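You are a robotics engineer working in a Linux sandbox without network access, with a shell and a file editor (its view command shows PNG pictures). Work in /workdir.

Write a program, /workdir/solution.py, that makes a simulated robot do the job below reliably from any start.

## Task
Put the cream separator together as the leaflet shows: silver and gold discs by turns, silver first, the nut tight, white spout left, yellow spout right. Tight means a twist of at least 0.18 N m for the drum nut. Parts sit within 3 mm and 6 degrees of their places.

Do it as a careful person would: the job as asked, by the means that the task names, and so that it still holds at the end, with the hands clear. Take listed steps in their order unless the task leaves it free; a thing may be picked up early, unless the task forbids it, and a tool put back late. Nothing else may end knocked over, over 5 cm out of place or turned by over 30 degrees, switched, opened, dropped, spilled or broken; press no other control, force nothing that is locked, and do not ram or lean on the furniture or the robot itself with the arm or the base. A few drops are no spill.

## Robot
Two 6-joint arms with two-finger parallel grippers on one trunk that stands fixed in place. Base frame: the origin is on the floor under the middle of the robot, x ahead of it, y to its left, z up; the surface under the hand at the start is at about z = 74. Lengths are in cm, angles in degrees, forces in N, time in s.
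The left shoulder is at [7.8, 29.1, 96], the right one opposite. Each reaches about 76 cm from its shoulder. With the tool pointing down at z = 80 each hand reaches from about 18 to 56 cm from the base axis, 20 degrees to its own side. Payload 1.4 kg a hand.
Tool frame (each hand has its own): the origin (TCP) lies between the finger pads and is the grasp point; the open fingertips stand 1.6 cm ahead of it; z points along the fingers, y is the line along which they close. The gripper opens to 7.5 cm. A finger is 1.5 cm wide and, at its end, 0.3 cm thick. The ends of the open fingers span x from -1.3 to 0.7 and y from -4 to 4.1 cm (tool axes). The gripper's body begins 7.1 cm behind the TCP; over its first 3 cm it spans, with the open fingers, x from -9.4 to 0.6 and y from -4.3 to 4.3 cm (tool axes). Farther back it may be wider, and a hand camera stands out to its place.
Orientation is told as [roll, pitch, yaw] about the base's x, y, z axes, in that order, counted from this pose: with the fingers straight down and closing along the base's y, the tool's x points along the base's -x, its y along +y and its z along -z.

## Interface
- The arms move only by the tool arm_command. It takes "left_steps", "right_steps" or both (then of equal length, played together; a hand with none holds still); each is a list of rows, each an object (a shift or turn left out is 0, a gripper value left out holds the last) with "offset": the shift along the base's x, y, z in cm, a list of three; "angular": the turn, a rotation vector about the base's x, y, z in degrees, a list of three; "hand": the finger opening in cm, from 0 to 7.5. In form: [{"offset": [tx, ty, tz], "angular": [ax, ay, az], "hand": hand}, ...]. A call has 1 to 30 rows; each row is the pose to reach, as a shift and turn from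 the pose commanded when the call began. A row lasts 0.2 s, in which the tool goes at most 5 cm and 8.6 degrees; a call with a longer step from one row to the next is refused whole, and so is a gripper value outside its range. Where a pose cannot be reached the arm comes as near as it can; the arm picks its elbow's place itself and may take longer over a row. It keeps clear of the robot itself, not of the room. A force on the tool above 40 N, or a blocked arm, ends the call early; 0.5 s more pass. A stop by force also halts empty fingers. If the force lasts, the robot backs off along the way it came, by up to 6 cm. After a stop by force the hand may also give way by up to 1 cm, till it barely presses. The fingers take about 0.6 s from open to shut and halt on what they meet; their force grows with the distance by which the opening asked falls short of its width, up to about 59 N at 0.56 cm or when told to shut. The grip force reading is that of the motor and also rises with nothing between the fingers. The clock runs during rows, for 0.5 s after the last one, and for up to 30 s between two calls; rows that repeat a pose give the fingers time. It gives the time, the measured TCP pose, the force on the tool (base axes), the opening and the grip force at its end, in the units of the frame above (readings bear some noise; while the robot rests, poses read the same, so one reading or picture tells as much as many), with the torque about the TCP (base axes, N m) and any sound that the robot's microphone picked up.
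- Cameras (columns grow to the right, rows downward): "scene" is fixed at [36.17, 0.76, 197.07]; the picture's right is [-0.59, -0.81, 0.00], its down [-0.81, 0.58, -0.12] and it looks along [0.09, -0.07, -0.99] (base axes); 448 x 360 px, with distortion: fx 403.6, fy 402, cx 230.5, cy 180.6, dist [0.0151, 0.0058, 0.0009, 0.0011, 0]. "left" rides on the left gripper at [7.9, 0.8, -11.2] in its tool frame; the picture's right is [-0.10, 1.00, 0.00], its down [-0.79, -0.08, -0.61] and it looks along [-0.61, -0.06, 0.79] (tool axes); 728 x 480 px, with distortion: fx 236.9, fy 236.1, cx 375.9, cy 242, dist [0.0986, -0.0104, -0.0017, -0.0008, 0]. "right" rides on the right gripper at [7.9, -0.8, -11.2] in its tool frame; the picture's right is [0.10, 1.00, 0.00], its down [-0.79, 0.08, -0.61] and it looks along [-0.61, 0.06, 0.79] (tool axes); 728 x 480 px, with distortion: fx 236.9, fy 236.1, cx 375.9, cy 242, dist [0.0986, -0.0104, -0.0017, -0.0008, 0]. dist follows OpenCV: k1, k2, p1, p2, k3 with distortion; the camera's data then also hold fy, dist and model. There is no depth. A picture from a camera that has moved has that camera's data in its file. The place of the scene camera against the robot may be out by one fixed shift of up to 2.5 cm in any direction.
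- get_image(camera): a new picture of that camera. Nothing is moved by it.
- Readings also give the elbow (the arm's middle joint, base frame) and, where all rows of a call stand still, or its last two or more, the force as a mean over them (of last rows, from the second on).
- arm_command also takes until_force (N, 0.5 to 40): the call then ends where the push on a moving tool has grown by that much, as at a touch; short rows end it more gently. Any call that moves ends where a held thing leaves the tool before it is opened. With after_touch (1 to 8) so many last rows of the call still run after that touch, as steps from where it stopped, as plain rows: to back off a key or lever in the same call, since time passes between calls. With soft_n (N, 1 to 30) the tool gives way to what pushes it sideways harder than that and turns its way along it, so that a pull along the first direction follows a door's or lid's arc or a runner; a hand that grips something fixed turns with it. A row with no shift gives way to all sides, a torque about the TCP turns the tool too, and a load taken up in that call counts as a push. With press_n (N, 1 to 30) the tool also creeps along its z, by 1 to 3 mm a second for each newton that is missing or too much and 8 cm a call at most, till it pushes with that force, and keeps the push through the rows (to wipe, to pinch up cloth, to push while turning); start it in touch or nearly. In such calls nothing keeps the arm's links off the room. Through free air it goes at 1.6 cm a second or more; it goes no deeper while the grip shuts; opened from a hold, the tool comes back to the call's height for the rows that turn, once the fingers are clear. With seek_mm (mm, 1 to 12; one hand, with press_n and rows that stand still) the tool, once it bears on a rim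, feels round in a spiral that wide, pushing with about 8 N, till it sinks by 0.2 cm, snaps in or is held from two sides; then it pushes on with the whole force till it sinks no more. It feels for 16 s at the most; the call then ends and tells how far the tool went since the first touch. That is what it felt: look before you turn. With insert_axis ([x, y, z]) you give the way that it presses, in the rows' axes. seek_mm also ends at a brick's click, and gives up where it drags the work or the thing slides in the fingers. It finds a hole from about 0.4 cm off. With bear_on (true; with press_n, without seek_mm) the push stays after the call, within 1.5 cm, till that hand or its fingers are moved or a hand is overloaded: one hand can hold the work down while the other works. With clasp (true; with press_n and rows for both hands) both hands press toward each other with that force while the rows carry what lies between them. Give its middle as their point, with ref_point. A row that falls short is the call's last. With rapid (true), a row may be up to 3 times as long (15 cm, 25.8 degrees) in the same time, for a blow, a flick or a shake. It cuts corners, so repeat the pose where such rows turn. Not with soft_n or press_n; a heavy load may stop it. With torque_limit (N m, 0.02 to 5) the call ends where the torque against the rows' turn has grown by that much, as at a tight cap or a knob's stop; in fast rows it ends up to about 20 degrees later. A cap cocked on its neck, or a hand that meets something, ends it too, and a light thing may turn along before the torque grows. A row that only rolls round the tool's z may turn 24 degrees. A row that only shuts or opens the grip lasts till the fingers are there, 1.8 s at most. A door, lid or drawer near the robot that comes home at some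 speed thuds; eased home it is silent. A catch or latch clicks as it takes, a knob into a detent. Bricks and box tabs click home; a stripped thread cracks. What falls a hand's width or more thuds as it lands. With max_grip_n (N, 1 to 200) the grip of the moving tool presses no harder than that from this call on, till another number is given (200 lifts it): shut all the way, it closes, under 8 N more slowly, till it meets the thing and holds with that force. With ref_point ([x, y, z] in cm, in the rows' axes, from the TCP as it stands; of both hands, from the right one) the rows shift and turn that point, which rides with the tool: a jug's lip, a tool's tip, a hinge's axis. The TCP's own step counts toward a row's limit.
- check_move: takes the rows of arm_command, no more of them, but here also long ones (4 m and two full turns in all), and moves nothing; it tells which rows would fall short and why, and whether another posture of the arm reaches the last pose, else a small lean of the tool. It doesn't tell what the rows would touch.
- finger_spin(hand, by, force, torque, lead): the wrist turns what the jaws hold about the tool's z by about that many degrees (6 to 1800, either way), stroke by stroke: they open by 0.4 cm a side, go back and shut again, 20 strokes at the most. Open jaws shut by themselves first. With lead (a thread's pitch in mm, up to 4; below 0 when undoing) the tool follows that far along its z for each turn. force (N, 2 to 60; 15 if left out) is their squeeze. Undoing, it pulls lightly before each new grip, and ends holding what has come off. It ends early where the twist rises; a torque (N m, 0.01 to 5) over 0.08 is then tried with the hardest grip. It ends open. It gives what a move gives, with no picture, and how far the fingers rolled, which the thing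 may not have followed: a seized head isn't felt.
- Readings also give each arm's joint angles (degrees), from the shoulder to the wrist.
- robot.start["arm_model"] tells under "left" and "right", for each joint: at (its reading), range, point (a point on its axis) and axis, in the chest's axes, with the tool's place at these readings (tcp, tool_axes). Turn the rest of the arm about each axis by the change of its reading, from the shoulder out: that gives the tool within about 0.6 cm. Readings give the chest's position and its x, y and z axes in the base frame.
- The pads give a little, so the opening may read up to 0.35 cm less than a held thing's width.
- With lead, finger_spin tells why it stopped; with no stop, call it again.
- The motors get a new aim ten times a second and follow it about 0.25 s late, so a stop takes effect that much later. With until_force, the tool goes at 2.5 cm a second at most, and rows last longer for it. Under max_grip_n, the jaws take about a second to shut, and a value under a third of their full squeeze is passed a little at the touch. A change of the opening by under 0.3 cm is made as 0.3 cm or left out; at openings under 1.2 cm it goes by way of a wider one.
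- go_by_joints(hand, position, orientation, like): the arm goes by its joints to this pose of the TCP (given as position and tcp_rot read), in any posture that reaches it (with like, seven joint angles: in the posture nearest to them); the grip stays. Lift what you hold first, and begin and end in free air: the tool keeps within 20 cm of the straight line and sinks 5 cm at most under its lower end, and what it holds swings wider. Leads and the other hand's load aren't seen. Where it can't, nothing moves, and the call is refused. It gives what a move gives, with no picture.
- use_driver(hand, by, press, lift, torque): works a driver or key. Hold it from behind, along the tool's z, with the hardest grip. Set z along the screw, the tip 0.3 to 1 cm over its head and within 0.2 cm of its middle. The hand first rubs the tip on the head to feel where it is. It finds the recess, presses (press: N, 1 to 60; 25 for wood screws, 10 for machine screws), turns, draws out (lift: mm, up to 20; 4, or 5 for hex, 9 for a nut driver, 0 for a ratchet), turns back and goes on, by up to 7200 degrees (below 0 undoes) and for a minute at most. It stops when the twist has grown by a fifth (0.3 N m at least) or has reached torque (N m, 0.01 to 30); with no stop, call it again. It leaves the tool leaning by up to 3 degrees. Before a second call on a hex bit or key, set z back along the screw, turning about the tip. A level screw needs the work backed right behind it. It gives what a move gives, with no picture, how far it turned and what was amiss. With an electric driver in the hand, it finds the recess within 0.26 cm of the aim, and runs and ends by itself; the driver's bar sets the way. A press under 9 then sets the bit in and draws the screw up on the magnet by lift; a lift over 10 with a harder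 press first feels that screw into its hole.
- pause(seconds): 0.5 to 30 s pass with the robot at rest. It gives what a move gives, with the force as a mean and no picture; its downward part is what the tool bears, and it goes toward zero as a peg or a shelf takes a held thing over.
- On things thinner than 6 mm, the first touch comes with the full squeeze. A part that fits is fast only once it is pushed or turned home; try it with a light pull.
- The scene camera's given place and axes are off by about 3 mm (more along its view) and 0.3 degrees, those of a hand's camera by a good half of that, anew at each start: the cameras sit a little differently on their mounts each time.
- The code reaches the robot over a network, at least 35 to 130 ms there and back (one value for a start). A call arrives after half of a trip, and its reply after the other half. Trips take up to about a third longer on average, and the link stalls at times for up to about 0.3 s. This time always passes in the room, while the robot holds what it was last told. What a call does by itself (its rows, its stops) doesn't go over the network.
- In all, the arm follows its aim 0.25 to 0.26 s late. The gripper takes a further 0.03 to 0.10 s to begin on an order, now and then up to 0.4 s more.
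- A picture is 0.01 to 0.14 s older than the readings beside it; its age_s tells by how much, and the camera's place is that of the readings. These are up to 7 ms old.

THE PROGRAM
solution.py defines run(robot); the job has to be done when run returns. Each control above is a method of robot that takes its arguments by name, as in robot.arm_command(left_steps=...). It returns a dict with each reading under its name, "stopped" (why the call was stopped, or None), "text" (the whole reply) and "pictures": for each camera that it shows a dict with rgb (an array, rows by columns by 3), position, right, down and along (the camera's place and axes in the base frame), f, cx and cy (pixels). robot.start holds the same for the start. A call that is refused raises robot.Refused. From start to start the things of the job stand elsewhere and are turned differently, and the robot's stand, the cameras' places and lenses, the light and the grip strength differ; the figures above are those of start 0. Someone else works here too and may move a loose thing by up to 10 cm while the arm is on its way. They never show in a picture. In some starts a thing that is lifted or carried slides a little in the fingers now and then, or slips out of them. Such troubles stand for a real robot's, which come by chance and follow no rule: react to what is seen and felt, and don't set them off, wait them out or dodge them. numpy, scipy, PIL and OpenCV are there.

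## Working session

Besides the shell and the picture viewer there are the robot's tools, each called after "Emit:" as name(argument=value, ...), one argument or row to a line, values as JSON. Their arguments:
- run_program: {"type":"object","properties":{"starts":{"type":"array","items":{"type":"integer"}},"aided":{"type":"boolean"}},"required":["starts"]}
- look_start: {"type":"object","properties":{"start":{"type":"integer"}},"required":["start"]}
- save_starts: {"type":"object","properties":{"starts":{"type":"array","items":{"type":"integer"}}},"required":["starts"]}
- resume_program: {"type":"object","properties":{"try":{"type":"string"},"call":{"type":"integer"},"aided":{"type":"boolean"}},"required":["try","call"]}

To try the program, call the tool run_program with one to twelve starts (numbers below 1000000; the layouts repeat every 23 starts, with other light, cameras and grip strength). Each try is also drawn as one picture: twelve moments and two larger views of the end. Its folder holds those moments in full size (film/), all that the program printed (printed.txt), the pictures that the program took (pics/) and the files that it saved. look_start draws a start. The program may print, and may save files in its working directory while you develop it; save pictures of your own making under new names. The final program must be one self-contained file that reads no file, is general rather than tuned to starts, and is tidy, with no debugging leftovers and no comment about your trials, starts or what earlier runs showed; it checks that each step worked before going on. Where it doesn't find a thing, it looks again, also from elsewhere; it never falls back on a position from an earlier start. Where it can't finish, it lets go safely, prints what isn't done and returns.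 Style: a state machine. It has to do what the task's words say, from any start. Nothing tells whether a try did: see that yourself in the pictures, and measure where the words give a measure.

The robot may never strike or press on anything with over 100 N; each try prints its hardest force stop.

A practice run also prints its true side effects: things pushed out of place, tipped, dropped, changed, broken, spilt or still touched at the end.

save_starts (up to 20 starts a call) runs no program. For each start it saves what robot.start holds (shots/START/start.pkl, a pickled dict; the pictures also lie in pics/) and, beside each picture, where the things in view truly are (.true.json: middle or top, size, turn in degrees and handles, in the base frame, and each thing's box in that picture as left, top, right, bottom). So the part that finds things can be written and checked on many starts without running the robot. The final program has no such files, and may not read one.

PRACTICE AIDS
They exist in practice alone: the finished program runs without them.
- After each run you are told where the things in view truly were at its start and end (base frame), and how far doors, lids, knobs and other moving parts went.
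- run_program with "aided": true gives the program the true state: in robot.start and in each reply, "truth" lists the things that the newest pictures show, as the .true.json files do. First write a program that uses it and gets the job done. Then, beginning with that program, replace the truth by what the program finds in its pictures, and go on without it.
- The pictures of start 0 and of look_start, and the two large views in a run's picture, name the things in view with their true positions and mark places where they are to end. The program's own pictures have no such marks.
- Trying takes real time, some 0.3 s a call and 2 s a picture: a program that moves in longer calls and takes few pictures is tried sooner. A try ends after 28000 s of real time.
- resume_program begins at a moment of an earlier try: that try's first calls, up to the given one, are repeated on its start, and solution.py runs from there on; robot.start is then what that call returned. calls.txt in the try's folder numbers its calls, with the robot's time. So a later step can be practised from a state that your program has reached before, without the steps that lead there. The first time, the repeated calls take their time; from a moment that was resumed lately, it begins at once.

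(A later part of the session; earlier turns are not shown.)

```bash
cd /workdir && ls && wc -l src/*.py && cat dev/mk.sh && cat src/00_head.py src/10_vision.py
```

```text
__pycache__
dev
old
pics
runs
shots
solution.py
src
start0
tmp
   114 src/00_head.py
   385 src/10_vision.py
   108 src/20_parts.py
   262 src/30_arm.py
   226 src/40_survey.py
   234 src/50_plan.py
   676 src/60_job.py
  2005 total
#!/bin/bash
# mk.sh 'python lines'
cat /workdir/src/*.py /workdir/dev/rec.py > /workdir/solution.py; echo "$1" >> /workdir/solution.py; python3 -m py_compile /workdir/solution.py
"""Assembles the cream separator: a state machine over look, pick, place and check steps."""
import copy
import itertools
from collections import Counter, namedtuple
from contextlib import suppress
from functools import cached_property

import cv2
import numpy as np
from scipy.ndimage import map_coordinates
from scipy.spatial.transform import Rotation

UP = np.array([0.0, 0.0, 1.0])
TOOL_DOWN = np.diag([-1.0, 1.0, -1.0])


class Trouble(Exception):
    """A step did not go as planned."""


class NoWay(Trouble):
    """An arm can't get to a place; it hasn't set out."""


# ---------------------------------------------------------------- geometry

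def unit(v):
    return v / np.linalg.norm(v, axis=-1, keepdims=True)


def cross(a, b):
    return np.array([a[1] * b[2] - a[2] * b[1], a[2] * b[0] - a[0] * b[2], a[0] * b[1] - a[1] * b[0]])


def turn(w):
    """Rotation matrix of a rotation vector (radians)."""
    return cv2.Rodrigues(np.asarray(w, float))[0]


def turn_vector(R):
    return Rotation.from_matrix(R).as_rotvec()


def squared_up(axes):
    """The rotation matrix whose columns come nearest to three axes."""
    u, _, v = np.linalg.svd(np.array(axes, float).T)
    return u @ v


def spin(degrees):
    return turn(UP * np.radians(degrees))


def turn_onto(a, b):
    """The shortest rotation that takes direction a to direction b."""
    w = cross(a, b)
    s = np.linalg.norm(w)
    return np.eye(3) if s < 1e-9 else turn(w / s * np.arctan2(s, a @ b))


def heading(v):
    return np.degrees(np.arctan2(v[1], v[0]))


def level(degrees):
    return np.array([np.cos(np.radians(degrees)), np.sin(np.radians(degrees)), 0.0])


def wrap(degrees, period=360.0):
    return (degrees + period / 2) % period - period / 2


def angle_between(a, b):
    return np.degrees(np.arctan2(np.linalg.norm(cross(a, b)), a @ b))


def tool_axes(azimuth, tilt, roll=0.0):
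    """The tool leaning from straight down toward an azimuth, then rolled about the fingers."""
    return Rotation.from_euler("zyz", [roll, -tilt, azimuth], degrees=True).as_matrix() @ TOOL_DOWN


class Pose:
    """A rigid placement: position p and rotation R."""

    def __init__(self, p=(0, 0, 0), R=None):
        self.p = np.array(p, float)
        self.R = np.eye(3) if R is None else np.array(R, float)

    def __mul__(self, other):
        return Pose(self.p + self.R @ other.p, self.R @ other.R)

    def __call__(self, points):
        return np.asarray(points, float) @ self.R.T + self.p

    def inverse(self):
        return Pose(-self.R.T @ self.p, self.R.T)

    def shifted(self, d):
        return Pose(self.p + np.asarray(d, float), self.R)

    def turned(self, R, about):
        return Pose(about + R @ (self.p - about), R @ self.R)

    def toward(self, other, share):
        w = turn_vector(other.R @ self.R.T)
        return Pose(self.p + share * (other.p - self.p), turn(share * w) @ self.R)

    @property
    def axis(self):
        return self.R[:, 2]

    @property
    def yaw(self):
        return heading(self.R[:, 0])


# ---------------------------------------------------------------- pictures and edge fitting

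# Outline of the left hand in its own picture, shut and wide open; the right hand is its mirror image.
FINGER_OUTLINES = np.array([
    [[[375, 209], [380, 225], [385, 330], [313, 330], [317, 300], [365, 238]],
     [[314, 214], [320, 228], [319, 360], [207, 328], [215, 313], [288, 243]]],
    [[[378, 209], [372, 222], [372, 330], [445, 330], [432, 287], [388, 237]],
     [[441, 203], [438, 215], [449, 330], [577, 330], [540, 292], [470, 238]]]], float)
PALM_OUTLINE = np.array([[205, 318], [585, 305], [585, 480], [205, 480]], float)


class View:
    """One picture with its lens and the pose of its camera (x right, y down, z along)."""

    def __init__(self, picture, hand=None, opening=None):
        self.rgb = np.ascontiguousarray(picture["rgb"])
        self.focal = np.array([picture["f"], picture.get("fy", picture["f"])], float)
        self.centre = np.array([picture["cx"], picture["cy"]], float)
        self.dist = np.array(picture.get("dist", np.zeros(5)), float)
        self.pose = Pose(picture["position"], squared_up([picture["right"], picture["down"], picture["along"]]))
        self.size = np.array(self.rgb.shape[1::-1])
        self.white = max(float(np.percentile(self.rgb[::4, ::4, 1], 90)), 100.0)
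        r, g, b = cv2.split(cv2.GaussianBlur(self.rgb.astype(np.float32), (0, 0), 0.5) / self.white)
        self.tone = cv2.merge([(r + g + b) / 3, 0.9 * (r - g), 0.7 * ((r + g) / 2 - b)])
        self.free = np.ones(self.rgb.shape[:2], np.uint8)
        if hand:
            for outline in [f[0] + opening / 7.5 * (f[1] - f[0]) for f in FINGER_OUTLINES] + [PALM_OUTLINE]:
                outline = outline if hand == "left" else outline * [-1, 1] + [2 * self.centre[0], 0]
                cv2.fillPoly(self.free, [np.round(outline).astype(np.int32)], 0)
            self.free = cv2.erode(self.free, np.ones((9, 9), np.uint8))
        self.free[:3], self.free[-3:], self.free[:, :3], self.free[:, -3:] = 0, 0, 0, 0
        self.likenesses = {}

    @cached_property
    def hues(self):
        """Logarithms of red to green, of blue to green and of the brightness."""
        r, g, b = cv2.split(cv2.GaussianBlur(self.rgb.astype(np.float32), (0, 0), 1.0) + 4)
        return np.log(r / g), np.log(b / g), np.log((r + g + b) / 3 / self.white)

    @cached_property
    def grain(self):
        """At each pixel, the doubled direction of the edge there; its length tells how clear the edge is."""
        gx, gy = (cv2.Sobel(self.tone, cv2.CV_32F, *d, scale=1.5 / 8) for d in ((1, 0), (0, 1)))
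        xx, xy, yy = (gx * gx).sum(2), (gx * gy).sum(2), (gy * gy).sum(2)
        energy = xx + yy + (0.07 * (self.tone[..., 0] + 0.2)) ** 2
        return cv2.GaussianBlur(np.dstack([xx - yy, 2 * xy]) / energy[..., None], (0, 0), 0.8)

    def likeness(self, colour):
        """How well each pixel keeps within a colour's three ranges of hues, from 0 to 1."""
        if colour not in self.likenesses:
            out = 1.0
            for hue, (low, high), soft in zip(self.hues, colour, (0.08, 0.12, 0.3)):
                out = out * np.clip(0.5 + np.minimum(hue - low, high - hue) / (2 * soft), 0, 1)
            self.likenesses[colour] = out.astype(np.float32)
        return self.likenesses[colour]

    def project(self, points):
        """Pixels of points in the base frame; what lies outside the lens's field gets a far pixel."""
        c = (points - self.pose.p) @ self.pose.R
        depth = np.maximum(c[..., 2], 1e-3)
        x, y = c[..., 0] / depth, c[..., 1] / depth
        r2 = np.minimum(x * x + y * y, 4.0)
        k1, k2, p1, p2, k3 = self.dist
        k = 1 + r2 * (k1 + r2 * (k2 + r2 * k3))
        uv = np.stack([x * k + 2 * p1 * x * y + p2 * (r2 + 2 * x * x),
                       y * k + 2 * p2 * x * y + p1 * (r2 + 2 * y * y)], -1)
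        return np.where(r2[..., None] < 4.0, uv * self.focal + self.centre, -1e3)

    def sees(self, pixels):
        i = np.clip(np.round(pixels).astype(int), 0, self.size - 1)
        return self.free[i[..., 1], i[..., 0]] > 0

    def pixel_size(self, point):
        """About how many centimetres a pixel spans at that point."""
        return max((point - self.pose.p) @ self.pose.axis, 4.0) / self.focal[0]

    @staticmethod
    def lookup(image, pixels):
        """Bilinear values of an image at an array of pixels of any shape."""
        flat = pixels.reshape(-1, 2)
        padded = np.zeros((len(flat) // 512 * 512 + 512, 2), np.float32)
        padded[:len(flat)] = flat
        out = cv2.remap(image, padded.reshape(-1, 512, 2), None, cv2.INTER_LINEAR, borderMode=cv2.BORDER_REPLICATE)
        return out.reshape(len(padded), -1)[:len(flat)].reshape(pixels.shape[:-1] + image.shape[2:])

    def share(self, colour, points):
        """The mean likeness to a colour over the last axis of some points, and the part of them in sight."""
        pixels = self.project(points)
        seen = self.sees(pixels)
        return (self.lookup(self.likeness(colour), pixels) * seen).sum(-1) / (seen.sum(-1) + 1e-6), seen.mean(-1)

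    def edge_peaks(self, pixels, normals, reach):
        """For each point: the offsets of the edges along its normal, and how telling each is (0 to 1)."""
        s = np.arange(-reach - 1.5, reach + 1.6, 0.5)
        line = pixels[:, None] + s[:, None] * normals[:, None]
        side = 1.2 * normals[:, None, ::-1] * [1, -1]
        tone = sum(self.lookup(self.tone, line + k * side) for k in (-1, 0, 1)) / 3
        step = np.linalg.norm(tone[:, 3:] - tone[:, :-3], axis=2)
        clear = self.sees(line)
        a, b, c = step[:, :-2], step[:, 1:-1], step[:, 2:]
        peak = (b > a) & (b >= c) & clear[:, 4:-1] & clear[:, 1:-4]
        offsets = (s[4:-1] + s[1:-4]) / 2 + 0.25 * (a - c) / np.minimum(a - 2 * b + c, -1e-6) * peak
        faint = 0.06 * ((tone[:, 4:-1, 0] + tone[:, 1:-4, 0]) / 2 + 0.2)
        return offsets, peak * b * b / (b * b + faint * faint)

    def edge_score(self, points, tangents, weights):
        """How well edges through the points, along the tangents, fit the picture; sums over the last axis."""
        pixels = self.project(points)
        t = self.project(points + 0.02 * tangents) - pixels
        t /= np.linalg.norm(t, axis=-1, keepdims=True) + 1e-9
        facing = np.stack([t[..., 1] ** 2 - t[..., 0] ** 2, -2 * t[..., 0] * t[..., 1]], -1)
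        weights = weights * self.sees(pixels)
        return (weights * (self.lookup(self.grain, pixels) * facing).sum(-1)).sum(-1), weights.sum(-1)


class Shape:
    """A body of revolution, by a closed profile of (radius, height, weight of the edge at that corner).

    Lines (start, end, weight) and rods (start, end, radius, weight) are what tells its turn about its axis."""

    def __init__(self, profile, colour=None, lines=(), rods=(), period=360.0):
        self.profile = np.array(profile, float)
        self.colour, self.period = colour, period
        self.lines = [(np.array(a, float), np.array(b, float), w) for a, b, w in lines]
        self.rods = [(np.array(a, float), np.array(b, float), r, w) for a, b, r, w in rods]
        self.radius, self.height = self.profile[:, :2].max(0)
        self.middle = UP * self.height / 2
        self.extent = max([np.hypot(self.radius, self.height / 2)] + [np.linalg.norm(b - self.middle) + r for _, b, r, _ in self.rods])

    def skin(self, count):
        """Points spread evenly over the surface."""
        corners = self.profile[:, :2]
        areas = np.linalg.norm(np.diff(corners, axis=0), axis=1) * (corners[1:, 0] + corners[:-1, 0])
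        edges = np.r_[0, np.cumsum(areas)] / areas.sum()
        r, z = (np.interp((np.arange(count) + 0.5) / count, edges, c) for c in corners.T)
        a = 2.39996 * np.arange(count)
        return np.c_[r * np.cos(a), r * np.sin(a), z]

    @cached_property
    def landmarks(self):
        """A few points that span the body."""
        return np.vstack([self.skin(14)] + [rod[:2] for rod in self.rods])

    @cached_property
    def balls(self):
        """Centres and radii of small balls that stand for the body when it is carried."""
        out = [np.c_[self.skin(160), np.zeros(160)]]
        out += [np.c_[np.linspace(a, b, 6), np.full(6, r)] for a, b, r, _ in self.rods]
        return np.vstack(out)

    @cached_property
    def distance_map(self):
        solid = np.zeros((int(20 * (self.height + 4)), int(20 * (self.radius + 2))), np.uint8)
        cv2.fillPoly(solid, [np.round(20 * (self.profile[:, :2] + [0, 2])).astype(np.int32)], 1)
        return (cv2.distanceTransform(1 - solid, cv2.DIST_L2, 5) - cv2.distanceTransform(solid, cv2.DIST_L2, 5)) / 20

    def distance(self, points):
        """Signed distance of points in the body's frame from its surface."""
        place = np.stack([np.hypot(points[..., 0], points[..., 1]), points[..., 2] + 2], -1)
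        inside = np.clip(place, 0, [self.radius + 1.9, self.height + 3.9])
        out = View.lookup(self.distance_map, 20 * inside) + 0.8 * np.linalg.norm(place - inside, axis=-1)
        for a, b, r, _ in self.rods:
            u = np.clip((points - a) @ (b - a) / ((b - a) @ (b - a)), 0, 1)
            out = np.minimum(out, np.linalg.norm(points - a - u[..., None] * (b - a), axis=-1) - r)
        return out

    def hides(self, eye, points):
        """Which points lie behind the body as seen from the eye (all in the body's frame)."""
        (r0, z0), (r1, z1) = self.profile[:, :2].T, np.roll(self.profile[:, :2], -1, 0).T
        z1 = np.where(abs(z1 - z0) < 1e-3, z0 + 1e-3, z1)
        d = unit(eye - points)
        slope = (r1 - r0) / (z1 - z0)
        r = r0 + slope * (points[:, 2:] - z0)
        dr = slope * d[:, 2:]
        a = (d[:, :2] ** 2).sum(1)[:, None] - dr * dr
        b = (d[:, :2] * points[:, :2]).sum(1)[:, None] - r * dr
        c = (points[:, :2] ** 2).sum(1)[:, None] - r * r
        det = b * b - a * c
        root = np.sqrt(np.maximum(det, 0))
        far = np.linalg.norm(eye - points, axis=1)[:, None]
        hidden = np.zeros(len(points), bool)
        for sign in (-1, 1):
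            t = (-b + sign * root) / np.where(abs(a) < 1e-9, 1e-9, a)
            u = (points[:, 2:] + t * d[:, 2:] - z0) / (z1 - z0)
            hidden |= ((det > 0) & (t > 0.08) & (t < far) & (u >= 0) & (u <= 1)).any(1)
        return hidden

    @staticmethod
    def stroke(a, b, weight, spacing, place=-1.0):
        n = int(np.clip(np.linalg.norm(b - a) / spacing, 2, 40))
        u = (np.arange(n)[:, None] + 0.5) / n
        return np.c_[a + u * (b - a), np.tile(np.r_[unit(b - a), weight], (n, 1)), place + u]

    def round_edges(self, eye, spacing):
        found = []
        far, bearing = np.hypot(eye[0], eye[1]), np.arctan2(eye[1], eye[0])
        for i, (r, z, weight) in enumerate(self.profile):
            if weight > 0:
                n = int(np.clip(2 * np.pi * r / spacing, 12, 140))
                a = bearing + (np.arange(n) + 0.5) * 2 * np.pi / n
                c, s, one = np.cos(a), np.sin(a), np.ones(n)
                found.append(np.c_[r * c, r * s, z * one, -s, c, 0 * one, weight * one, i * one])
            r1, z1 = self.profile[(i + 1) % len(self.profile), :2]
            grazing = (r - (r1 - r) / (z1 - z) * (z - eye[2])) / (far + 1e-6) if z1 - z > 0.35 else 1.0
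            if abs(grazing) < 0.97:
                for a in np.degrees(bearing + np.array([-1, 1]) * np.arccos(grazing)):
                    found.append(self.stroke(r * level(a) + z * UP, r1 * level(a) + z1 * UP, 1.0, spacing, i))
        return found

    def straight_edges(self, eye, spacing):
        found = [self.stroke(a, b, weight, spacing) for a, b, weight in self.lines]
        for a, b, r, weight in self.rods:
            side = r * unit(np.cross(b - a, eye - a))
            found += [self.stroke(a + k * side, b + k * side, weight, spacing) for k in (-1, 1) if weight]
        return found

    def outline(self, eye, spacing, round_edges=True, straight_edges=False):
        """Points, tangents, weights and profile places of the edges that show from the eye."""
        found = np.vstack([np.zeros((0, 8))] + (self.round_edges(eye, spacing) if round_edges else [])
                          + (self.straight_edges(eye, spacing) if straight_edges else []))
        found = found[~self.hides(eye, found[:, :3] + 0.01 * unit(found[:, :3] * [1, 1, 0] + 1e-9))]
        return found[:, :3], found[:, 3:6], found[:, 6], found[:, 7]


class Trace:
    """A body's expected edges in one view, and the picture's edges near them."""

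    def __init__(self, view, shape, pose, reach, hiders=(), turned=False):
        spacing = 4.0 * view.pixel_size(pose(shape.middle))
        local, tangents, weights, places = shape.outline(pose.inverse()(view.pose.p), spacing, True, turned)
        points = pose(local)
        pixels = view.project(points)
        along = view.project(pose(local + 0.02 * tangents)) - pixels
        keep = view.sees(pixels) & (np.linalg.norm(along, axis=1) > 0.016 / spacing)
        for other, other_pose in hiders:
            back = other_pose.inverse()
            keep[keep] = ~other.hides(back(view.pose.p), back(points[keep]))
        self.shown = weights[keep].sum() / (weights.sum() + 1e-9)
        self.points, self.pixels, self.weights, self.places = points[keep], pixels[keep], weights[keep], places[keep]
        normals = unit(along[keep])[:, ::-1] * [1, -1]
        moved = view.project(self.points[:, None] + 0.01 * np.eye(3)) - self.pixels[:, None]
        self.slope = np.einsum("nij,nj->ni", moved, normals) / 0.01
        self.offsets, self.telling = view.edge_peaks(self.pixels, normals, reach)

    def jacobian(self, about):
        """Pixels along each normal per shift of the body and per turn of it about a point."""
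        return np.c_[self.slope, np.cross(self.points - about, self.slope)]

    def pull(self, shift, blur):
        """Where the nearby edges draw each point, and how firmly."""
        w = self.telling * np.exp(-0.5 * ((self.offsets - shift[:, None]) / blur) ** 2)
        total = w.sum(1)
        return (w * self.offsets).sum(1) / (total + 1e-9), self.weights * total / (total + 0.25)

    def hits(self):
        """The weight of the expected edges that the picture shows."""
        return float(self.weights @ (self.telling * np.exp(-0.5 * (self.offsets / 0.8) ** 2)).max(1, initial=0))


def spread(across, up, lean, turn_=0.1):
    """Covariance of a pose from how far it may be off: level and upright (cm), lean and turn (degrees)."""
    return np.diag(np.r_[across, across, up, np.radians([lean, lean, turn_])] ** 2)


def levered(doubt, lever):
    """The covariance of a pose at the end of a lever from the point to which a covariance refers."""
    slope = np.block([[np.eye(3), np.cross(lever, np.eye(3))], [np.zeros((3, 3)), np.eye(3)]])
    return slope @ doubt @ slope.T


BLURS = (2, 1.3, 0.9, 0.8)
WIDE_BLURS = (8, 5, 3.5, 2.5, 1.8, 1.3, 0.9, 0.8)


class Fit:
    """A rigid group of bodies [(shape, pose in the group)], moved from a guess onto a picture's edges."""

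    def __init__(self, view, group, guess, doubt, hiders=(), turned=False, blurs=BLURS, expected=None):
        self.view, self.group, self.hiders, self.turned, self.pose = view, group, list(hiders), turned, guess
        expected = expected or guess
        prior = np.linalg.inv(doubt)
        for blur in blurs:
            traces = self.trace(2.5 * blur + 0.5)
            slopes = [t.jacobian(self.pose.p) for t in traces]
            off = np.r_[self.pose.p - expected.p, turn_vector(self.pose.R @ expected.R.T)]
            trust = 1 / blur ** 2 / (1 + sum(t.weights.sum() for t in traces) / 150)
            step = np.zeros(6)
            for _ in range(4):
                self.information, pull = np.zeros((6, 6)), -prior @ off
                for t, J in zip(traces, slopes):
                    aim, w = t.pull(J @ step, blur)
                    self.information += trust * J.T @ (J * w[:, None])
                    pull += trust * J.T @ (w * aim)
                step = np.linalg.solve(self.information + prior, pull)
            self.pose = Pose(self.pose.p + step[:3], turn(step[3:]) @ self.pose.R)
        self.doubt = np.linalg.inv(self.information + prior)
        self.traces = self.trace(2.0)
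        self.weight = sum(t.weights.sum() for t in self.traces)
        self.match = sum(t.hits() for t in self.traces) / (self.weight + 5.0)
        self.shown = self.traces[0].shown

    def trace(self, reach):
        bodies = [(shape, self.pose * place) for shape, place in self.group]
        return [Trace(self.view, *body, reach, self.hiders + [b for b in bodies if b is not body], self.turned)
                for body in bodies]


def best_fit(view, shape, guesses, doubt, hiders, blurs=BLURS, expected=None):
    """The best of a body's fits from some guesses; the first has a small lead."""
    fits = [Fit(view, [(shape, Pose())], guess, doubt, hiders, True, blurs, expected) for guess in guesses]
    return max(fits, key=lambda fit: fit.match + 0.02 * (fit is fits[0]))


def turned_about(shape, pose):
    """A pose, and the same turned a little either way if that shows on the body."""
    return [pose] + [pose * Pose(R=spin(angle)) for angle in (-7, -3.5, 3.5, 7) if shape.lines]


def align(view, shape, pose, reach, depth, hiders=()):
    """The pose shifted across the line of sight and along it to where the edges fit best, and that score."""
    sight = unit(pose(shape.middle) - view.pose.p)
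    size = view.pixel_size(pose(shape.middle))
    across = unit(np.cross(sight, view.pose.R[:, 1]))
    s = np.arange(-np.ceil(reach / size / 1.3), np.ceil(reach / size / 1.3) + 1) * size * 1.3
    shifts = (s[:, None, None] * across + s[None, :, None] * np.cross(sight, across)).reshape(-1, 3)
    shifts = shifts[np.linalg.norm(shifts, axis=1) < reach + size]
    stride = 1.5 * size * np.linalg.norm(pose.p - view.pose.p) / max(shape.radius, shape.height / 2)
    spacing = max(5 * size, 0.12 * shape.radius)
    local, tangents, weights, _ = shape.outline(pose.inverse()(view.pose.p), spacing)
    points, keep = pose(local), np.ones(len(local), bool)
    for other, other_pose in hiders:
        keep &= ~other.hides(other_pose.inverse()(view.pose.p), other_pose.inverse()(points))
    points, tangents, weights = points[keep], tangents[keep] @ pose.R.T, weights[keep]
    t = view.project(points + 0.02 * tangents) - view.project(points)
    t /= np.linalg.norm(t, axis=1, keepdims=True) + 1e-9
    facing = np.c_[t[:, 1] ** 2 - t[:, 0] ** 2, -2 * t[:, 0] * t[:, 1]]
    best = (-1.0, np.zeros(3))
    for along in stride * np.arange(-np.round(depth / stride), np.round(depth / stride) + 1):
        moves = shifts + along * sight
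        pixels = view.project(points + moves[:, None])
        w = weights * view.sees(pixels)
        score = (w * (view.lookup(view.grain, pixels) * facing).sum(2)).sum(1) / (w.sum(1) + 0.2 * weights.sum() + 1)
        best = max(best, (score.max(), moves[score.argmax()]), key=lambda b: b[0])
    return pose.shifted(best[1]), best[0]


def turn_scores(view, shape, pose, turns, hiders=()):
    """Evidence in one picture for each of some turns (degrees) of a body about its own axis."""
    scores = []
    for angle in turns:
        turned = pose * Pose(R=spin(angle))
        local, tangents, weights, _ = shape.outline(turned.inverse()(view.pose.p), 0.3, False, True)
        points = turned(local)
        for other, other_pose in hiders:
            weights = weights * ~other.hides(other_pose.inverse()(view.pose.p), other_pose.inverse()(points))
        total, weight = view.edge_score(points, tangents @ turned.R.T, weights)
        scores.append(total - 0.15 * weight)
    return np.array(scores)


def colour_peaks(view, shape, rest, area, count):
    """The places in an area (x and y limits) where a body resting as given would best cover its colour."""
    step = float(np.clip(0.2 * shape.radius, 0.4, 0.9))
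    x, y = np.meshgrid(np.arange(*area[0], step), np.arange(*area[1], step))
    places = np.stack([x, y, 0 * x], -1)
    middles = places + rest(shape.middle)
    near = view.sees(view.project(middles)) & (np.linalg.norm(middles - view.pose.p, axis=2) < 32 + 4 * shape.radius)
    score = np.zeros(x.shape, np.float32)
    score[near], seen = view.share(shape.colour, places[near][:, None] + rest(0.9 * (shape.skin(36) - shape.middle) + shape.middle))
    near[near] = (score[near] > 0.3) & (seen > 0.55)
    score[~near] = 0
    skin = rest(shape.skin(36)) - rest(shape.middle)
    sight = unit(middles[near] - view.pose.p)[:, None]
    flat = skin - (skin * sight).sum(2, keepdims=True) * sight
    across = unit(np.cross(sight, UP))
    a = np.radians(np.arange(0, 360, 30))[:, None]
    ways = np.cos(a) * across + np.sin(a) * np.cross(sight, across)
    halo = ways * (np.einsum("nkj,nmj->nkm", ways, flat).max(2, keepdims=True) * 1.1 + 0.6)
    score[near] -= 0.6 * view.share(shape.colour, middles[near][:, None] + halo)[0]
    window = np.ones((2 * int(0.8 * shape.radius / step) + 1,) * 2, np.uint8)
    score += 1e-5 * np.random.default_rng(0).random(score.shape).astype(np.float32)
    peaks = np.argwhere((score == cv2.dilate(score, window)) & (score > 0.2))
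    return [rest.shifted(places[i, j]) for i, j in sorted(peaks, key=lambda p: -score[p[0], p[1]])[:count]]
```

```bash
cd /workdir && cat src/20_parts.py src/40_survey.py
```

```text
# ---------------------------------------------------------------- the parts

TABLE, TRAY = 74.0, 74.8
WORK_AREA = ((26.0, 82.0), (-72.0, 62.0))

# Colours are ranges of log(red / green), log(blue / green) and log(brightness).
SILVER = ((-0.25, 0.14), (-0.22, 0.25), (-0.9, 2))
STEEL = ((-0.25, 0.17), (-0.27, 0.25), (-1.7, 2))
GOLD = ((0.0, 0.55), (-9, -0.7), (-2, 2))
BRASS = ((0.0, 0.55), (-9, -0.55), (-1.8, 2))
BLUE = ((-9, -0.25), (0.2, 9), (-2.2, 2))
GREEN = ((-9, -0.12), (-0.9, 0.05), (-2.2, 2))
RED = ((0.6, 9), (-9, 0.2), (-1.4, 2))
MAROON = ((0.5, 9), (-9, 0.2), (-3.5, -0.7))
BLACK = ((-0.5, 0.4), (-1.2, 0.5), (-9, -1.9))


def spout(top):
    """The lines and the rod of a level trough that points along x."""
    lines = [((5.9, y, top), (13.4, y, top), 1.0) for y in (-1.1, -0.85, 0.85, 1.1)]
    lines += [((5.9, y, top - 1.6), (13.4, y, top - 1.6), 0.3) for y in (-1.1, 1.1)]
    return dict(lines=lines, rods=[((7.0, 0, top - 0.8), (12.8, 0, top - 0.8), 1.3, 0)])


def label_lines():
    """The border of the label on the stand, which faces away from the crank."""
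    low, high = ([r * level(180 + a) + z * UP for a in np.linspace(-34.5, 34.5, 7)] for r, z in ((5.07, 3.85), (4.82, 6.4)))
    border = low + high[::-1] + low[:1]
    return [(a, b, 2.0 if a[2] != b[2] else 0.5) for a, b in zip(border, border[1:])]


def foot_marks():
    return [(spin(a) @ (2.55, y, 0.97), spin(a) @ (3.35, y, 0.97), 2.0) for a in (0, 90, 180, 270) for y in (-0.1, 0.1)]


DISC = [(0.84, 1.4, .7), (1.2, 1.4, 0), (2.6, 0, 0), (2.8, 0, 1), (2.8, 0.24, .5), (1.28, 1.7, 1), (0.84, 1.7, 1)]
SHAPES = {
    "stand": Shape([(0, 0, 0), (7.5, 0.15, .7), (7.5, 0.97, .7), (7.0, 1.5, .5), (5.24, 1.5, .2), (4.64, 8.05, .1), (5.38, 9.2, .3),
                    (5.38, 11.52, .7), (5.2, 11.8, .3), (5.0, 11.8, 1), (5.0, 9.95, .2), (0, 9.95, 0)], MAROON, label_lines(),
                   [((4.9, 0, 6), (8.4, 0, 6), 0.55, 1), ((8.6, 0, 6), (8.6, -6.3, 6), 0.55, 0.5),
                    ((9.0, -6.3, 6), (13.4, -6.3, 6), 0.8, 1)]),
    "foot": Shape([(0, 0, 0), (3.42, 0.1, .5), (3.42, 0.97, 1), (2.46, 0.97, .7), (1.28, 2.13, .5), (0.81, 2.13, .3),
                   (0.81, 8.0, .5), (0.61, 8.15, 0), (0.61, 9.5, .3), (0.48, 9.7, 1), (0, 9.7, 0)], STEEL, foot_marks(), period=90.0),
    "silver": Shape(DISC, SILVER),
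    "gold": Shape(DISC, GOLD),
    "neck": Shape([(0.82, 1.4, 0), (1.1, 1.3, 0), (2.6, 0, 0), (2.86, 0.03, 1), (1.25, 1.5, .3), (1.25, 2.8, 1), (0.82, 2.8, 1)], BLUE),
    "hood": Shape([(0.84, 6.2, 0), (3.05, 4.3, 0), (3.05, 0, 0), (3.29, 0, .5), (3.29, 4.5, 1), (1.79, 6.0, .5),
                   (1.79, 7.2, 1), (0.84, 7.2, 1)], STEEL),
    "nut": Shape([(0.62, 0, 0), (1.48, 0, .5), (1.48, 1.4, 1), (0.62, 1.4, 1)], BRASS),
    "white": Shape([(3.69, 0.8, .7), (5.55, 0.8, 0), (5.55, 0, 0), (5.85, 0, 1), (5.85, 5.6, 1), (5.57, 5.6, 1),
                    (5.57, 1.1, .3), (4.0, 1.1, 0), (4.0, 2.6, .7), (3.69, 2.6, .7)], SILVER, **spout(2.3)),
    "yellow": Shape([(2.48, 0.7, .7), (5.1, 0.7, 0), (5.1, 0, 0), (5.45, 0, 0), (5.45, 0.7, 0), (5.85, 0.7, 1), (5.85, 4.6, 1),
                     (5.63, 4.6, 1), (5.63, 0.95, .3), (2.48, 0.95, 1)], GOLD, **spout(2.4)),
    "chamber": Shape([(0, 0.7, 0), (5.1, 0.7, 0), (5.1, 0, 0), (5.45, 0, 0), (5.45, 0.7, 0), (5.85, 0.7, 1), (5.85, 4.0, 1),
                      (5.6, 4.0, 1), (5.6, 0.96, .3), (3.12, 0.96, .2), (3.12, 1.77, .7), (2.92, 1.77, .7), (2.92, 0.96, .3),
                      (0, 0.96, 0)], GREEN),
    "float": Shape([(0, 0, 0), (2.6, 0.18, 1), (2.6, 0.98, .7), (2.42, 1.22, .5), (0.81, 1.22, .2), (0.81, 2.5, .4),
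                    (0.6, 2.7, .5), (0, 2.7, 0)], RED),
    "bowl": Shape([(0, 0.7, 0), (5.1, 0.7, 0), (5.1, 0, 0), (5.45, 0, 0), (5.45, 0.7, 0), (5.8, 0.7, .3), (7.99, 4.0, .7),
                   (7.99, 8.5, 1), (7.69, 8.5, 1), (7.69, 4.0, .5), (5.53, 1.0, .3), (1.2, 1.0, 0), (1.2, 3.41, 1), (0.87, 3.41, 1),
                   (0.87, 1.0, 0), (0, 1.0, 0)], STEEL),
    "plug": Shape([(0, 0, 0), (0.58, 0.02, 3), (0.58, 8.97, 0), (1.19, 8.97, 1), (1.19, 10.6, .3), (1.0, 10.8, 1), (0, 10.8, 0)], BLACK),
}
COUNTS = dict.fromkeys(SHAPES, 1) | {"silver": 5, "gold": 4}
REST = dict.fromkeys(SHAPES, TRAY) | {"stand": TABLE, "silver": TRAY + 1.3, "gold": TRAY + 1.3}
WEIGHTS = {"foot": 1.6, "hood": 1.7, "white": 0.9, "yellow": 0.9, "chamber": 0.9, "bowl": 3.4}    # N
PEG = Shape([(0, -1.3, 0), (0.8, -1.3, 0), (0.8, 1.6, 0), (0, 1.6, 0)])
HOLDERS = {"silver": PEG, "gold": PEG, "plug": Shape([(0, -0.3, 0), (1.4, -0.3, 0), (1.4, 1.8, 0), (0, 1.8, 0)])}

# How a part is pinched: the pinch's distance from the axis, the height of the fingertips, the height at which the
# fingers are centred on it, the width between the pads, the opening on the way there, and the squeeze.
Pinch = namedtuple("Pinch", "offset tip level width opening force")
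PINCHES = {
    "stand": Pinch(5.19, 10.35, 11.7, 0.45, 3.0, 200),
    "foot": Pinch(0, 5.0, 6.5, 1.6, 4.5, 200),
    "silver": Pinch(0, -0.6, 0.2, 5.6, 7.5, 25),
    "gold": Pinch(0, -0.6, 0.2, 5.6, 7.5, 25),
    "neck": Pinch(0, 1.7, 2.5, 2.45, 5.0, 30),
    "hood": Pinch(0, 1.8, 3.2, 6.6, 7.5, 40),
    "nut": Pinch(0, 0.35, 1.0, 2.95, 4.8, 40),
    "white": Pinch(5.71, 3.4, 5.4, 0.35, 2.4, 200),
    "yellow": Pinch(5.74, 2.4, 4.4, 0.35, 2.6, 200),
    "chamber": Pinch(5.74, 1.9, 3.9, 0.35, 2.6, 200),
    "float": Pinch(0, 1.5, 2.2, 1.6, 4.0, 30),
    "bowl": Pinch(7.85, 5.6, 8.2, 0.35, 3.0, 200),
    "plug": Pinch(0, 8.8, 9.9, 2.4, 5.0, 200),
}

# The leaflet's steps. Heights are over the table: where the part sits, and below which it is threaded on or in. The bases
# are the parts that it is lined up with. The turn is from the crank's direction. A part may be let go a drop over its
# seat, or twisted clockwise before it is let go. One with play in its seat is centred by eye. It has to look right from
# so many places.
Step = namedtuple("Step", "kind seat entry bases turn drop twist play looks", defaults=((), None, 0, 0, False, 1))
STEPS = [Step("foot", 10.0, 11.8, ("stand",), turn=0)]
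STEPS += [Step(("silver", "gold")[i % 2], 11.05 + 0.4 * i, 19.7, ("stand", "foot"), drop=1.2) for i in range(9)]
STEPS += [Step("neck", 14.65, 19.7, ("stand", "foot")),
          Step("hood", 11.0, 19.7, ("stand", "foot", "neck")),
          Step("nut", 19.2, 19.7, ("hood", "foot"), twist=50),
          Step("white", 11.0, 19.7, ("stand", "hood", "nut"), turn=90, play=True, looks=2),
          Step("yellow", 15.9, 19.7, ("stand", "hood", "nut", "white"), turn=-90, play=True, looks=2),
          Step("chamber", 19.8, 20.5, ("stand", "white", "yellow"), play=True),
          Step("float", 20.8, 23.8, ("yellow", "chamber"), play=True),
          Step("bowl", 23.1, 23.8, ("white", "yellow", "chamber"), play=True),
          Step("plug", 24.05, 26.5, ("bowl",), play=True, looks=2)]
NUT_SEAT = 18.2         # where the nut is when it is screwed down
NUT_TORQUE = 0.38       # N m beyond what the wrist reads while the nut turns freely


# ---------------------------------------------------------------- finding the parts, and calibrating the arms on them

class Thing:
    """A part and where it is believed to be."""

    def __init__(self, kind, pose):
        self.kind, self.shape, self.pose = kind, SHAPES[kind], pose
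        self.sightings = []

    @property
    def body(self):
        return self.shape, self.pose

    def overlaps(self, shape, pose):
        """Whether another body would stand in the same place."""
        return np.linalg.norm((pose(shape.middle) - self.pose(self.shape.middle))[:2]) < 0.8 * (shape.radius + self.shape.radius)


class Sighting:
    """A part's pose as one picture shows it, kept in the camera's frame."""

    def __init__(self, kind, fit):
        self.kind, self.view = kind, fit.view
        self.local = fit.view.pose.inverse() * fit.pose
        axes = np.kron(np.eye(2), fit.view.pose.R)
        self.information = axes.T @ fit.information @ axes
        self.worth = (fit.match - 0.35) * np.sqrt(fit.weight)

    @property
    def pose(self):
        return self.view.pose * self.local


def hiders_of(view, pose, things):
    """The bodies that may stand between the camera and a place."""
    sight = pose.p - view.pose.p
    near = []
    for thing in things:
        to = thing.pose(thing.shape.middle) - view.pose.p
        nearest = to - sight * np.clip(to @ sight / (sight @ sight), 0, 1)
        if np.linalg.norm(nearest) < thing.shape.radius + thing.shape.height / 2 + 5:
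            near.append(thing.body)
    return near


def convincing(fit, shape, least=0.45, beyond_doubt=1.0):
    colour = fit.view.share(shape.colour, fit.pose(shape.skin(60)))[0]
    return fit.match > least and fit.weight > 12 and fit.shown > 0.4 and (colour > 0.3 or fit.match > beyond_doubt)


def detect(view, kind, known, rough=False, rests=None, area=WORK_AREA):
    """Sightings of one kind of part in a picture, apart from the places of known things."""
    shape, found = SHAPES[kind], []
    for rest in rests or [Pose(UP * REST[kind])]:
        peaks = colour_peaks(view, shape, rest, area, 40)
        peaks = [p for p in peaks if not any(t.overlaps(shape, p) for t in known)]
        for guess in peaks[:COUNTS[kind] + (2 if rough else 6)]:
            hiders = hiders_of(view, guess, known)
            guess, score = align(view, shape, guess, 0.7 + 0.15 * shape.radius, 2.5 if rough else 1.0, hiders)
            if score < 0.1:
                continue
            fits = [Fit(view, [(shape, Pose())], guess, spread(1.5, 1.5, 6), hiders, blurs=blurs)
                    for blurs in (BLURS, WIDE_BLURS[1:])]
            fit = max(fits, key=lambda f: f.match)
            if convincing(fit, shape) and abs(fit.pose.p[2] - rest.p[2]) < (3.5 if rough else 1.5):
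                found.append(Sighting(kind, fit))
    return found


def gather(sightings, known=(), reach=4.0):
    """Groups sightings into things; of those that claim one place or exceed their number, the best seen stay."""
    groups = []
    for s in sorted(sightings, key=lambda s: -s.worth):
        near = [t for t in groups if t.kind == s.kind and np.linalg.norm(t.pose.p - s.pose.p) < reach]
        if not near:
            near = [Thing(s.kind, s.pose)]
            groups += near
        if all(other.view is not s.view for other in near[0].sightings):
            near[0].sightings.append(s)
    things = list(known)
    for t in sorted(groups, key=lambda t: -sum(s.worth for s in t.sightings)):
        if sum(o.kind == t.kind for o in things) < COUNTS[t.kind] and not any(o.overlaps(*t.body) for o in things):
            things.append(t)
    return things[len(known):]


# How far each may be off: the joints' zeros, their flex, the arm's base, and the camera's place and turn on the hand.
ARM_DOUBT = np.r_[np.radians([0.4, 0.7, 0.9, 3, 1.5, 2]), np.radians([1e-3, 0.1, 0.15, 0.4, 1e-3, 1e-3]), [1.5] * 3,
                  [0.03] * 3, np.radians([0.2] * 3)]
TIP_DOUBT = 0.5
VIEW_DOUBT = np.r_[[0.06] * 3, np.radians([0.12] * 3)]


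def error_slopes(arm, q, of_camera):
    """The true pose of the camera or of the tool, and its shift and turn per error of the arm."""
    tool, points, axes = arm.true_chain(q)
    pose = tool * arm.mount if of_camera else tool
    by_joint = jacobian(pose, points, axes)
    return pose, np.hstack([by_joint, by_joint * arm.weight_torques(*arm.chain(q)), np.eye(6)[:, :3], of_camera * np.kron(np.eye(2), tool.R)])


def calibrate(arms, views, things, rounds=6):
    """Finds the arms' errors and the things' poses with which all sightings agree."""
    n = len(ARM_DOUBT)
    first_view, first_thing = n * len(arms), n * len(arms) + 6 * len(views)
    columns_of = {arm: n * i + np.arange(n) for i, arm in enumerate(arms)}
    columns_of |= {item: first_view + 6 * i + np.arange(6) for i, item in enumerate(views + things)}
    prior = np.r_[np.tile(ARM_DOUBT, len(arms)), np.tile(VIEW_DOUBT, len(views)), np.full(6 * len(things), 10)] ** -2.0
    x, mounts = np.zeros(len(prior)), {arm: arm.mount for arm in arms}
    for arm in arms:
        x[columns_of[arm][:15]] = np.r_[arm.offsets, arm.flex, arm.shift]

    def add(columns, slope, weight, miss):
        H[np.ix_(columns, columns)] += slope.T @ weight @ slope
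        pull[columns] -= slope.T @ weight @ miss

    for step in range(rounds + 1):
        H, pull, slopes = np.diag(prior), -prior * x, {}
        for arm in arms:
            arm.offsets, arm.flex, arm.shift, shift, twist = np.split(x[columns_of[arm]], [6, 12, 15, 18])
            arm.mount = Pose(mounts[arm].p + shift, turn(twist) @ mounts[arm].R)
            usual = np.mean([view.q for view in views if view.arm is arm], 0)
            tool, slope = error_slopes(arm, usual, False)
            add(columns_of[arm], slope[:3], np.eye(3) / TIP_DOUBT ** 2, tool.p - arm.chain(usual)[0].p)
        for view in views:
            camera, slope = error_slopes(view.arm, view.q, True)
            own = x[columns_of[view]]
            view.pose, slopes[view] = Pose(camera.p + own[:3], turn(own[3:]) @ camera.R), np.hstack([slope, np.eye(6)])
        if step == rounds:
            return
        for thing in things:
            off = np.r_[0, 0, thing.pose.p[2] - REST[thing.kind], cross(UP, thing.pose.axis)]
            strange = (off[2] / 0.15) ** 2 + (off[3:] @ off[3:]) / np.radians(1.5) ** 2
            firm = np.r_[0, 0, 0.06 ** -2, [np.radians(0.5) ** -2] * 3] / (1 + strange * step / 3) ** 2
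            add(columns_of[thing], np.eye(6), np.diag(firm), off)
            for s in thing.sightings:
                seen, axes = s.pose, np.kron(np.eye(2), s.view.pose.R)
                weight = axes @ s.information @ axes.T
                miss = np.r_[thing.pose.p - seen.p, cross(seen.axis, thing.pose.axis)]
                lever = np.block([[np.eye(3), np.cross(seen.p - s.view.pose.p, np.eye(3))], [np.zeros((3, 3)), np.eye(3)]])
                add(np.r_[columns_of[s.view.arm], columns_of[s.view], columns_of[thing]], np.hstack([-lever @ slopes[s.view], np.eye(6)]),
                    weight / (1 + miss @ weight @ miss / (12 if step else 3000)), miss)
        change = np.linalg.solve(H, pull)
        x[:first_thing] += change[:first_thing]
        for thing in things:
            d = change[columns_of[thing]]
            thing.pose = Pose(thing.pose.p + d[:3], turn(d[3:]) @ thing.pose.R)


def refit(view, thing, others, doubt, reach=0.0, turned=False):
    """A known thing fitted anew in a picture, or None where the picture doesn't show it."""
    middle = thing.pose(thing.shape.middle)
    if view.share(thing.shape.colour, thing.pose(thing.shape.skin(30)))[1] < 0.4:
        return None
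    hiders = hiders_of(view, thing.pose, [t for t in others if t is not thing])
    guess = align(view, thing.shape, thing.pose, reach, reach, hiders)[0] if reach else thing.pose
    if turned:
        fit = best_fit(view, thing.shape, turned_about(thing.shape, guess), doubt, hiders)
    else:
        fit = Fit(view, [(thing.shape, Pose())], guess, doubt, hiders)
    return fit if convincing(fit, thing.shape, 0.4, 0.6) and np.linalg.norm(middle - view.pose.p) < 32 + 4 * thing.shape.radius else None


def refit_held(view, thing, others):
    """A part in the hand fitted anew, or None. It may have swung about the pinch or slid in it."""
    shape, tool, hiders = thing.shape, view.arm.pose, hiders_of(view, thing.pose, others)
    pinch = tool(0.7 * UP)

    def swung(angle):
        return thing.pose.turned(turn(tool.R[:, 1] * np.radians(angle)), pinch)

    guesses = turned_about(shape, thing.pose) + [swung(angle) for angle in (-8, -4, 4, 8) if shape.extent > 4]
    fit = best_fit(view, shape, guesses, levered(spread(0.12, 0.3, 4, 4), thing.pose.p - pinch), hiders, WIDE_BLURS[3:], thing.pose)
    if fit.match < 0.6:
        guesses = [align(view, shape, swung(angle), 1.5, 0.5, hiders)[0] for angle in (0, -15, 15, -30, 30, -45, 45)]
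        slid = best_fit(view, shape, guesses, spread(0.4, 0.4, 10, 10), hiders, WIDE_BLURS[1:])
        fit = slid if slid.match > fit.match + 0.08 else fit
    return fit if convincing(fit, shape, 0.42, 0.6) else None


def resting_poses(kind):
    """The ways in which a part that was moved may rest."""
    return [Pose(UP * height) for height in sorted({REST[kind], TRAY if kind in HOLDERS else REST[kind]})]


def fuse(fits):
    """The pose on which the fits in several pictures agree."""
    first = fits[0].pose
    weights = [np.linalg.inv(fit.doubt + spread(0.1, 0.1, 0.2, 0.2)) for fit in fits]
    offs = [np.r_[fit.pose.p - first.p, turn_vector(fit.pose.R @ first.R.T)] for fit in fits]
    step = np.linalg.solve(sum(weights), sum(w @ off for w, off in zip(weights, offs)))
    return Pose(first.p + step[:3], turn(step[3:]) @ first.R)


def find_turn(views, thing, others):
    """Turns a thing about its axis to where its spout, crank or marks show. Returns how clear that is."""
    turns = np.arange(0, thing.shape.period, 3.0)
    scores = sum(turn_scores(view, thing.shape, pose, turns, hiders_of(view, pose, [t for t in others if t is not thing]))
                 for view, pose in views)
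    best = turns[scores.argmax()]
    thing.pose = thing.pose * Pose(R=spin(best))
    return scores.max() - scores[abs(wrap(turns - best, thing.shape.period)) > 15].max()


def work_out(arms, views):
    """All parts that some pictures show; the arms are calibrated on the way."""
    plain = ("gold", "silver", "neck", "hood", "yellow", "chamber", "float", "plug", "stand")
    sightings = [s for view in views for kind in plain for s in detect(view, kind, (), rough=True)]
    for reach in (4.0, 2.0):
        things = gather(sightings, reach=reach)
        calibrate(arms, views, things)
    things = [t for t in things if len(t.sightings) > 1]
    for kind in SHAPES:
        if sum(t.kind == kind for t in things) < COUNTS[kind]:
            things += gather([s for view in views for s in detect(view, kind, things)], things, 2.0)
    for _ in range(2):
        for thing in things:
            fits = [refit(view, thing, things, spread(0.5, 0.5, 2)) for view in views]
            thing.sightings = [Sighting(thing.kind, fit) for fit in fits if fit]
        calibrate(arms, views, things, 4)
    for thing in things:
        if thing.shape.lines and thing.sightings:
            find_turn([(s.view, Pose(s.pose.p, thing.pose.R)) for s in thing.sightings], thing, things)
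    return [t for t in things if t.sightings]
```

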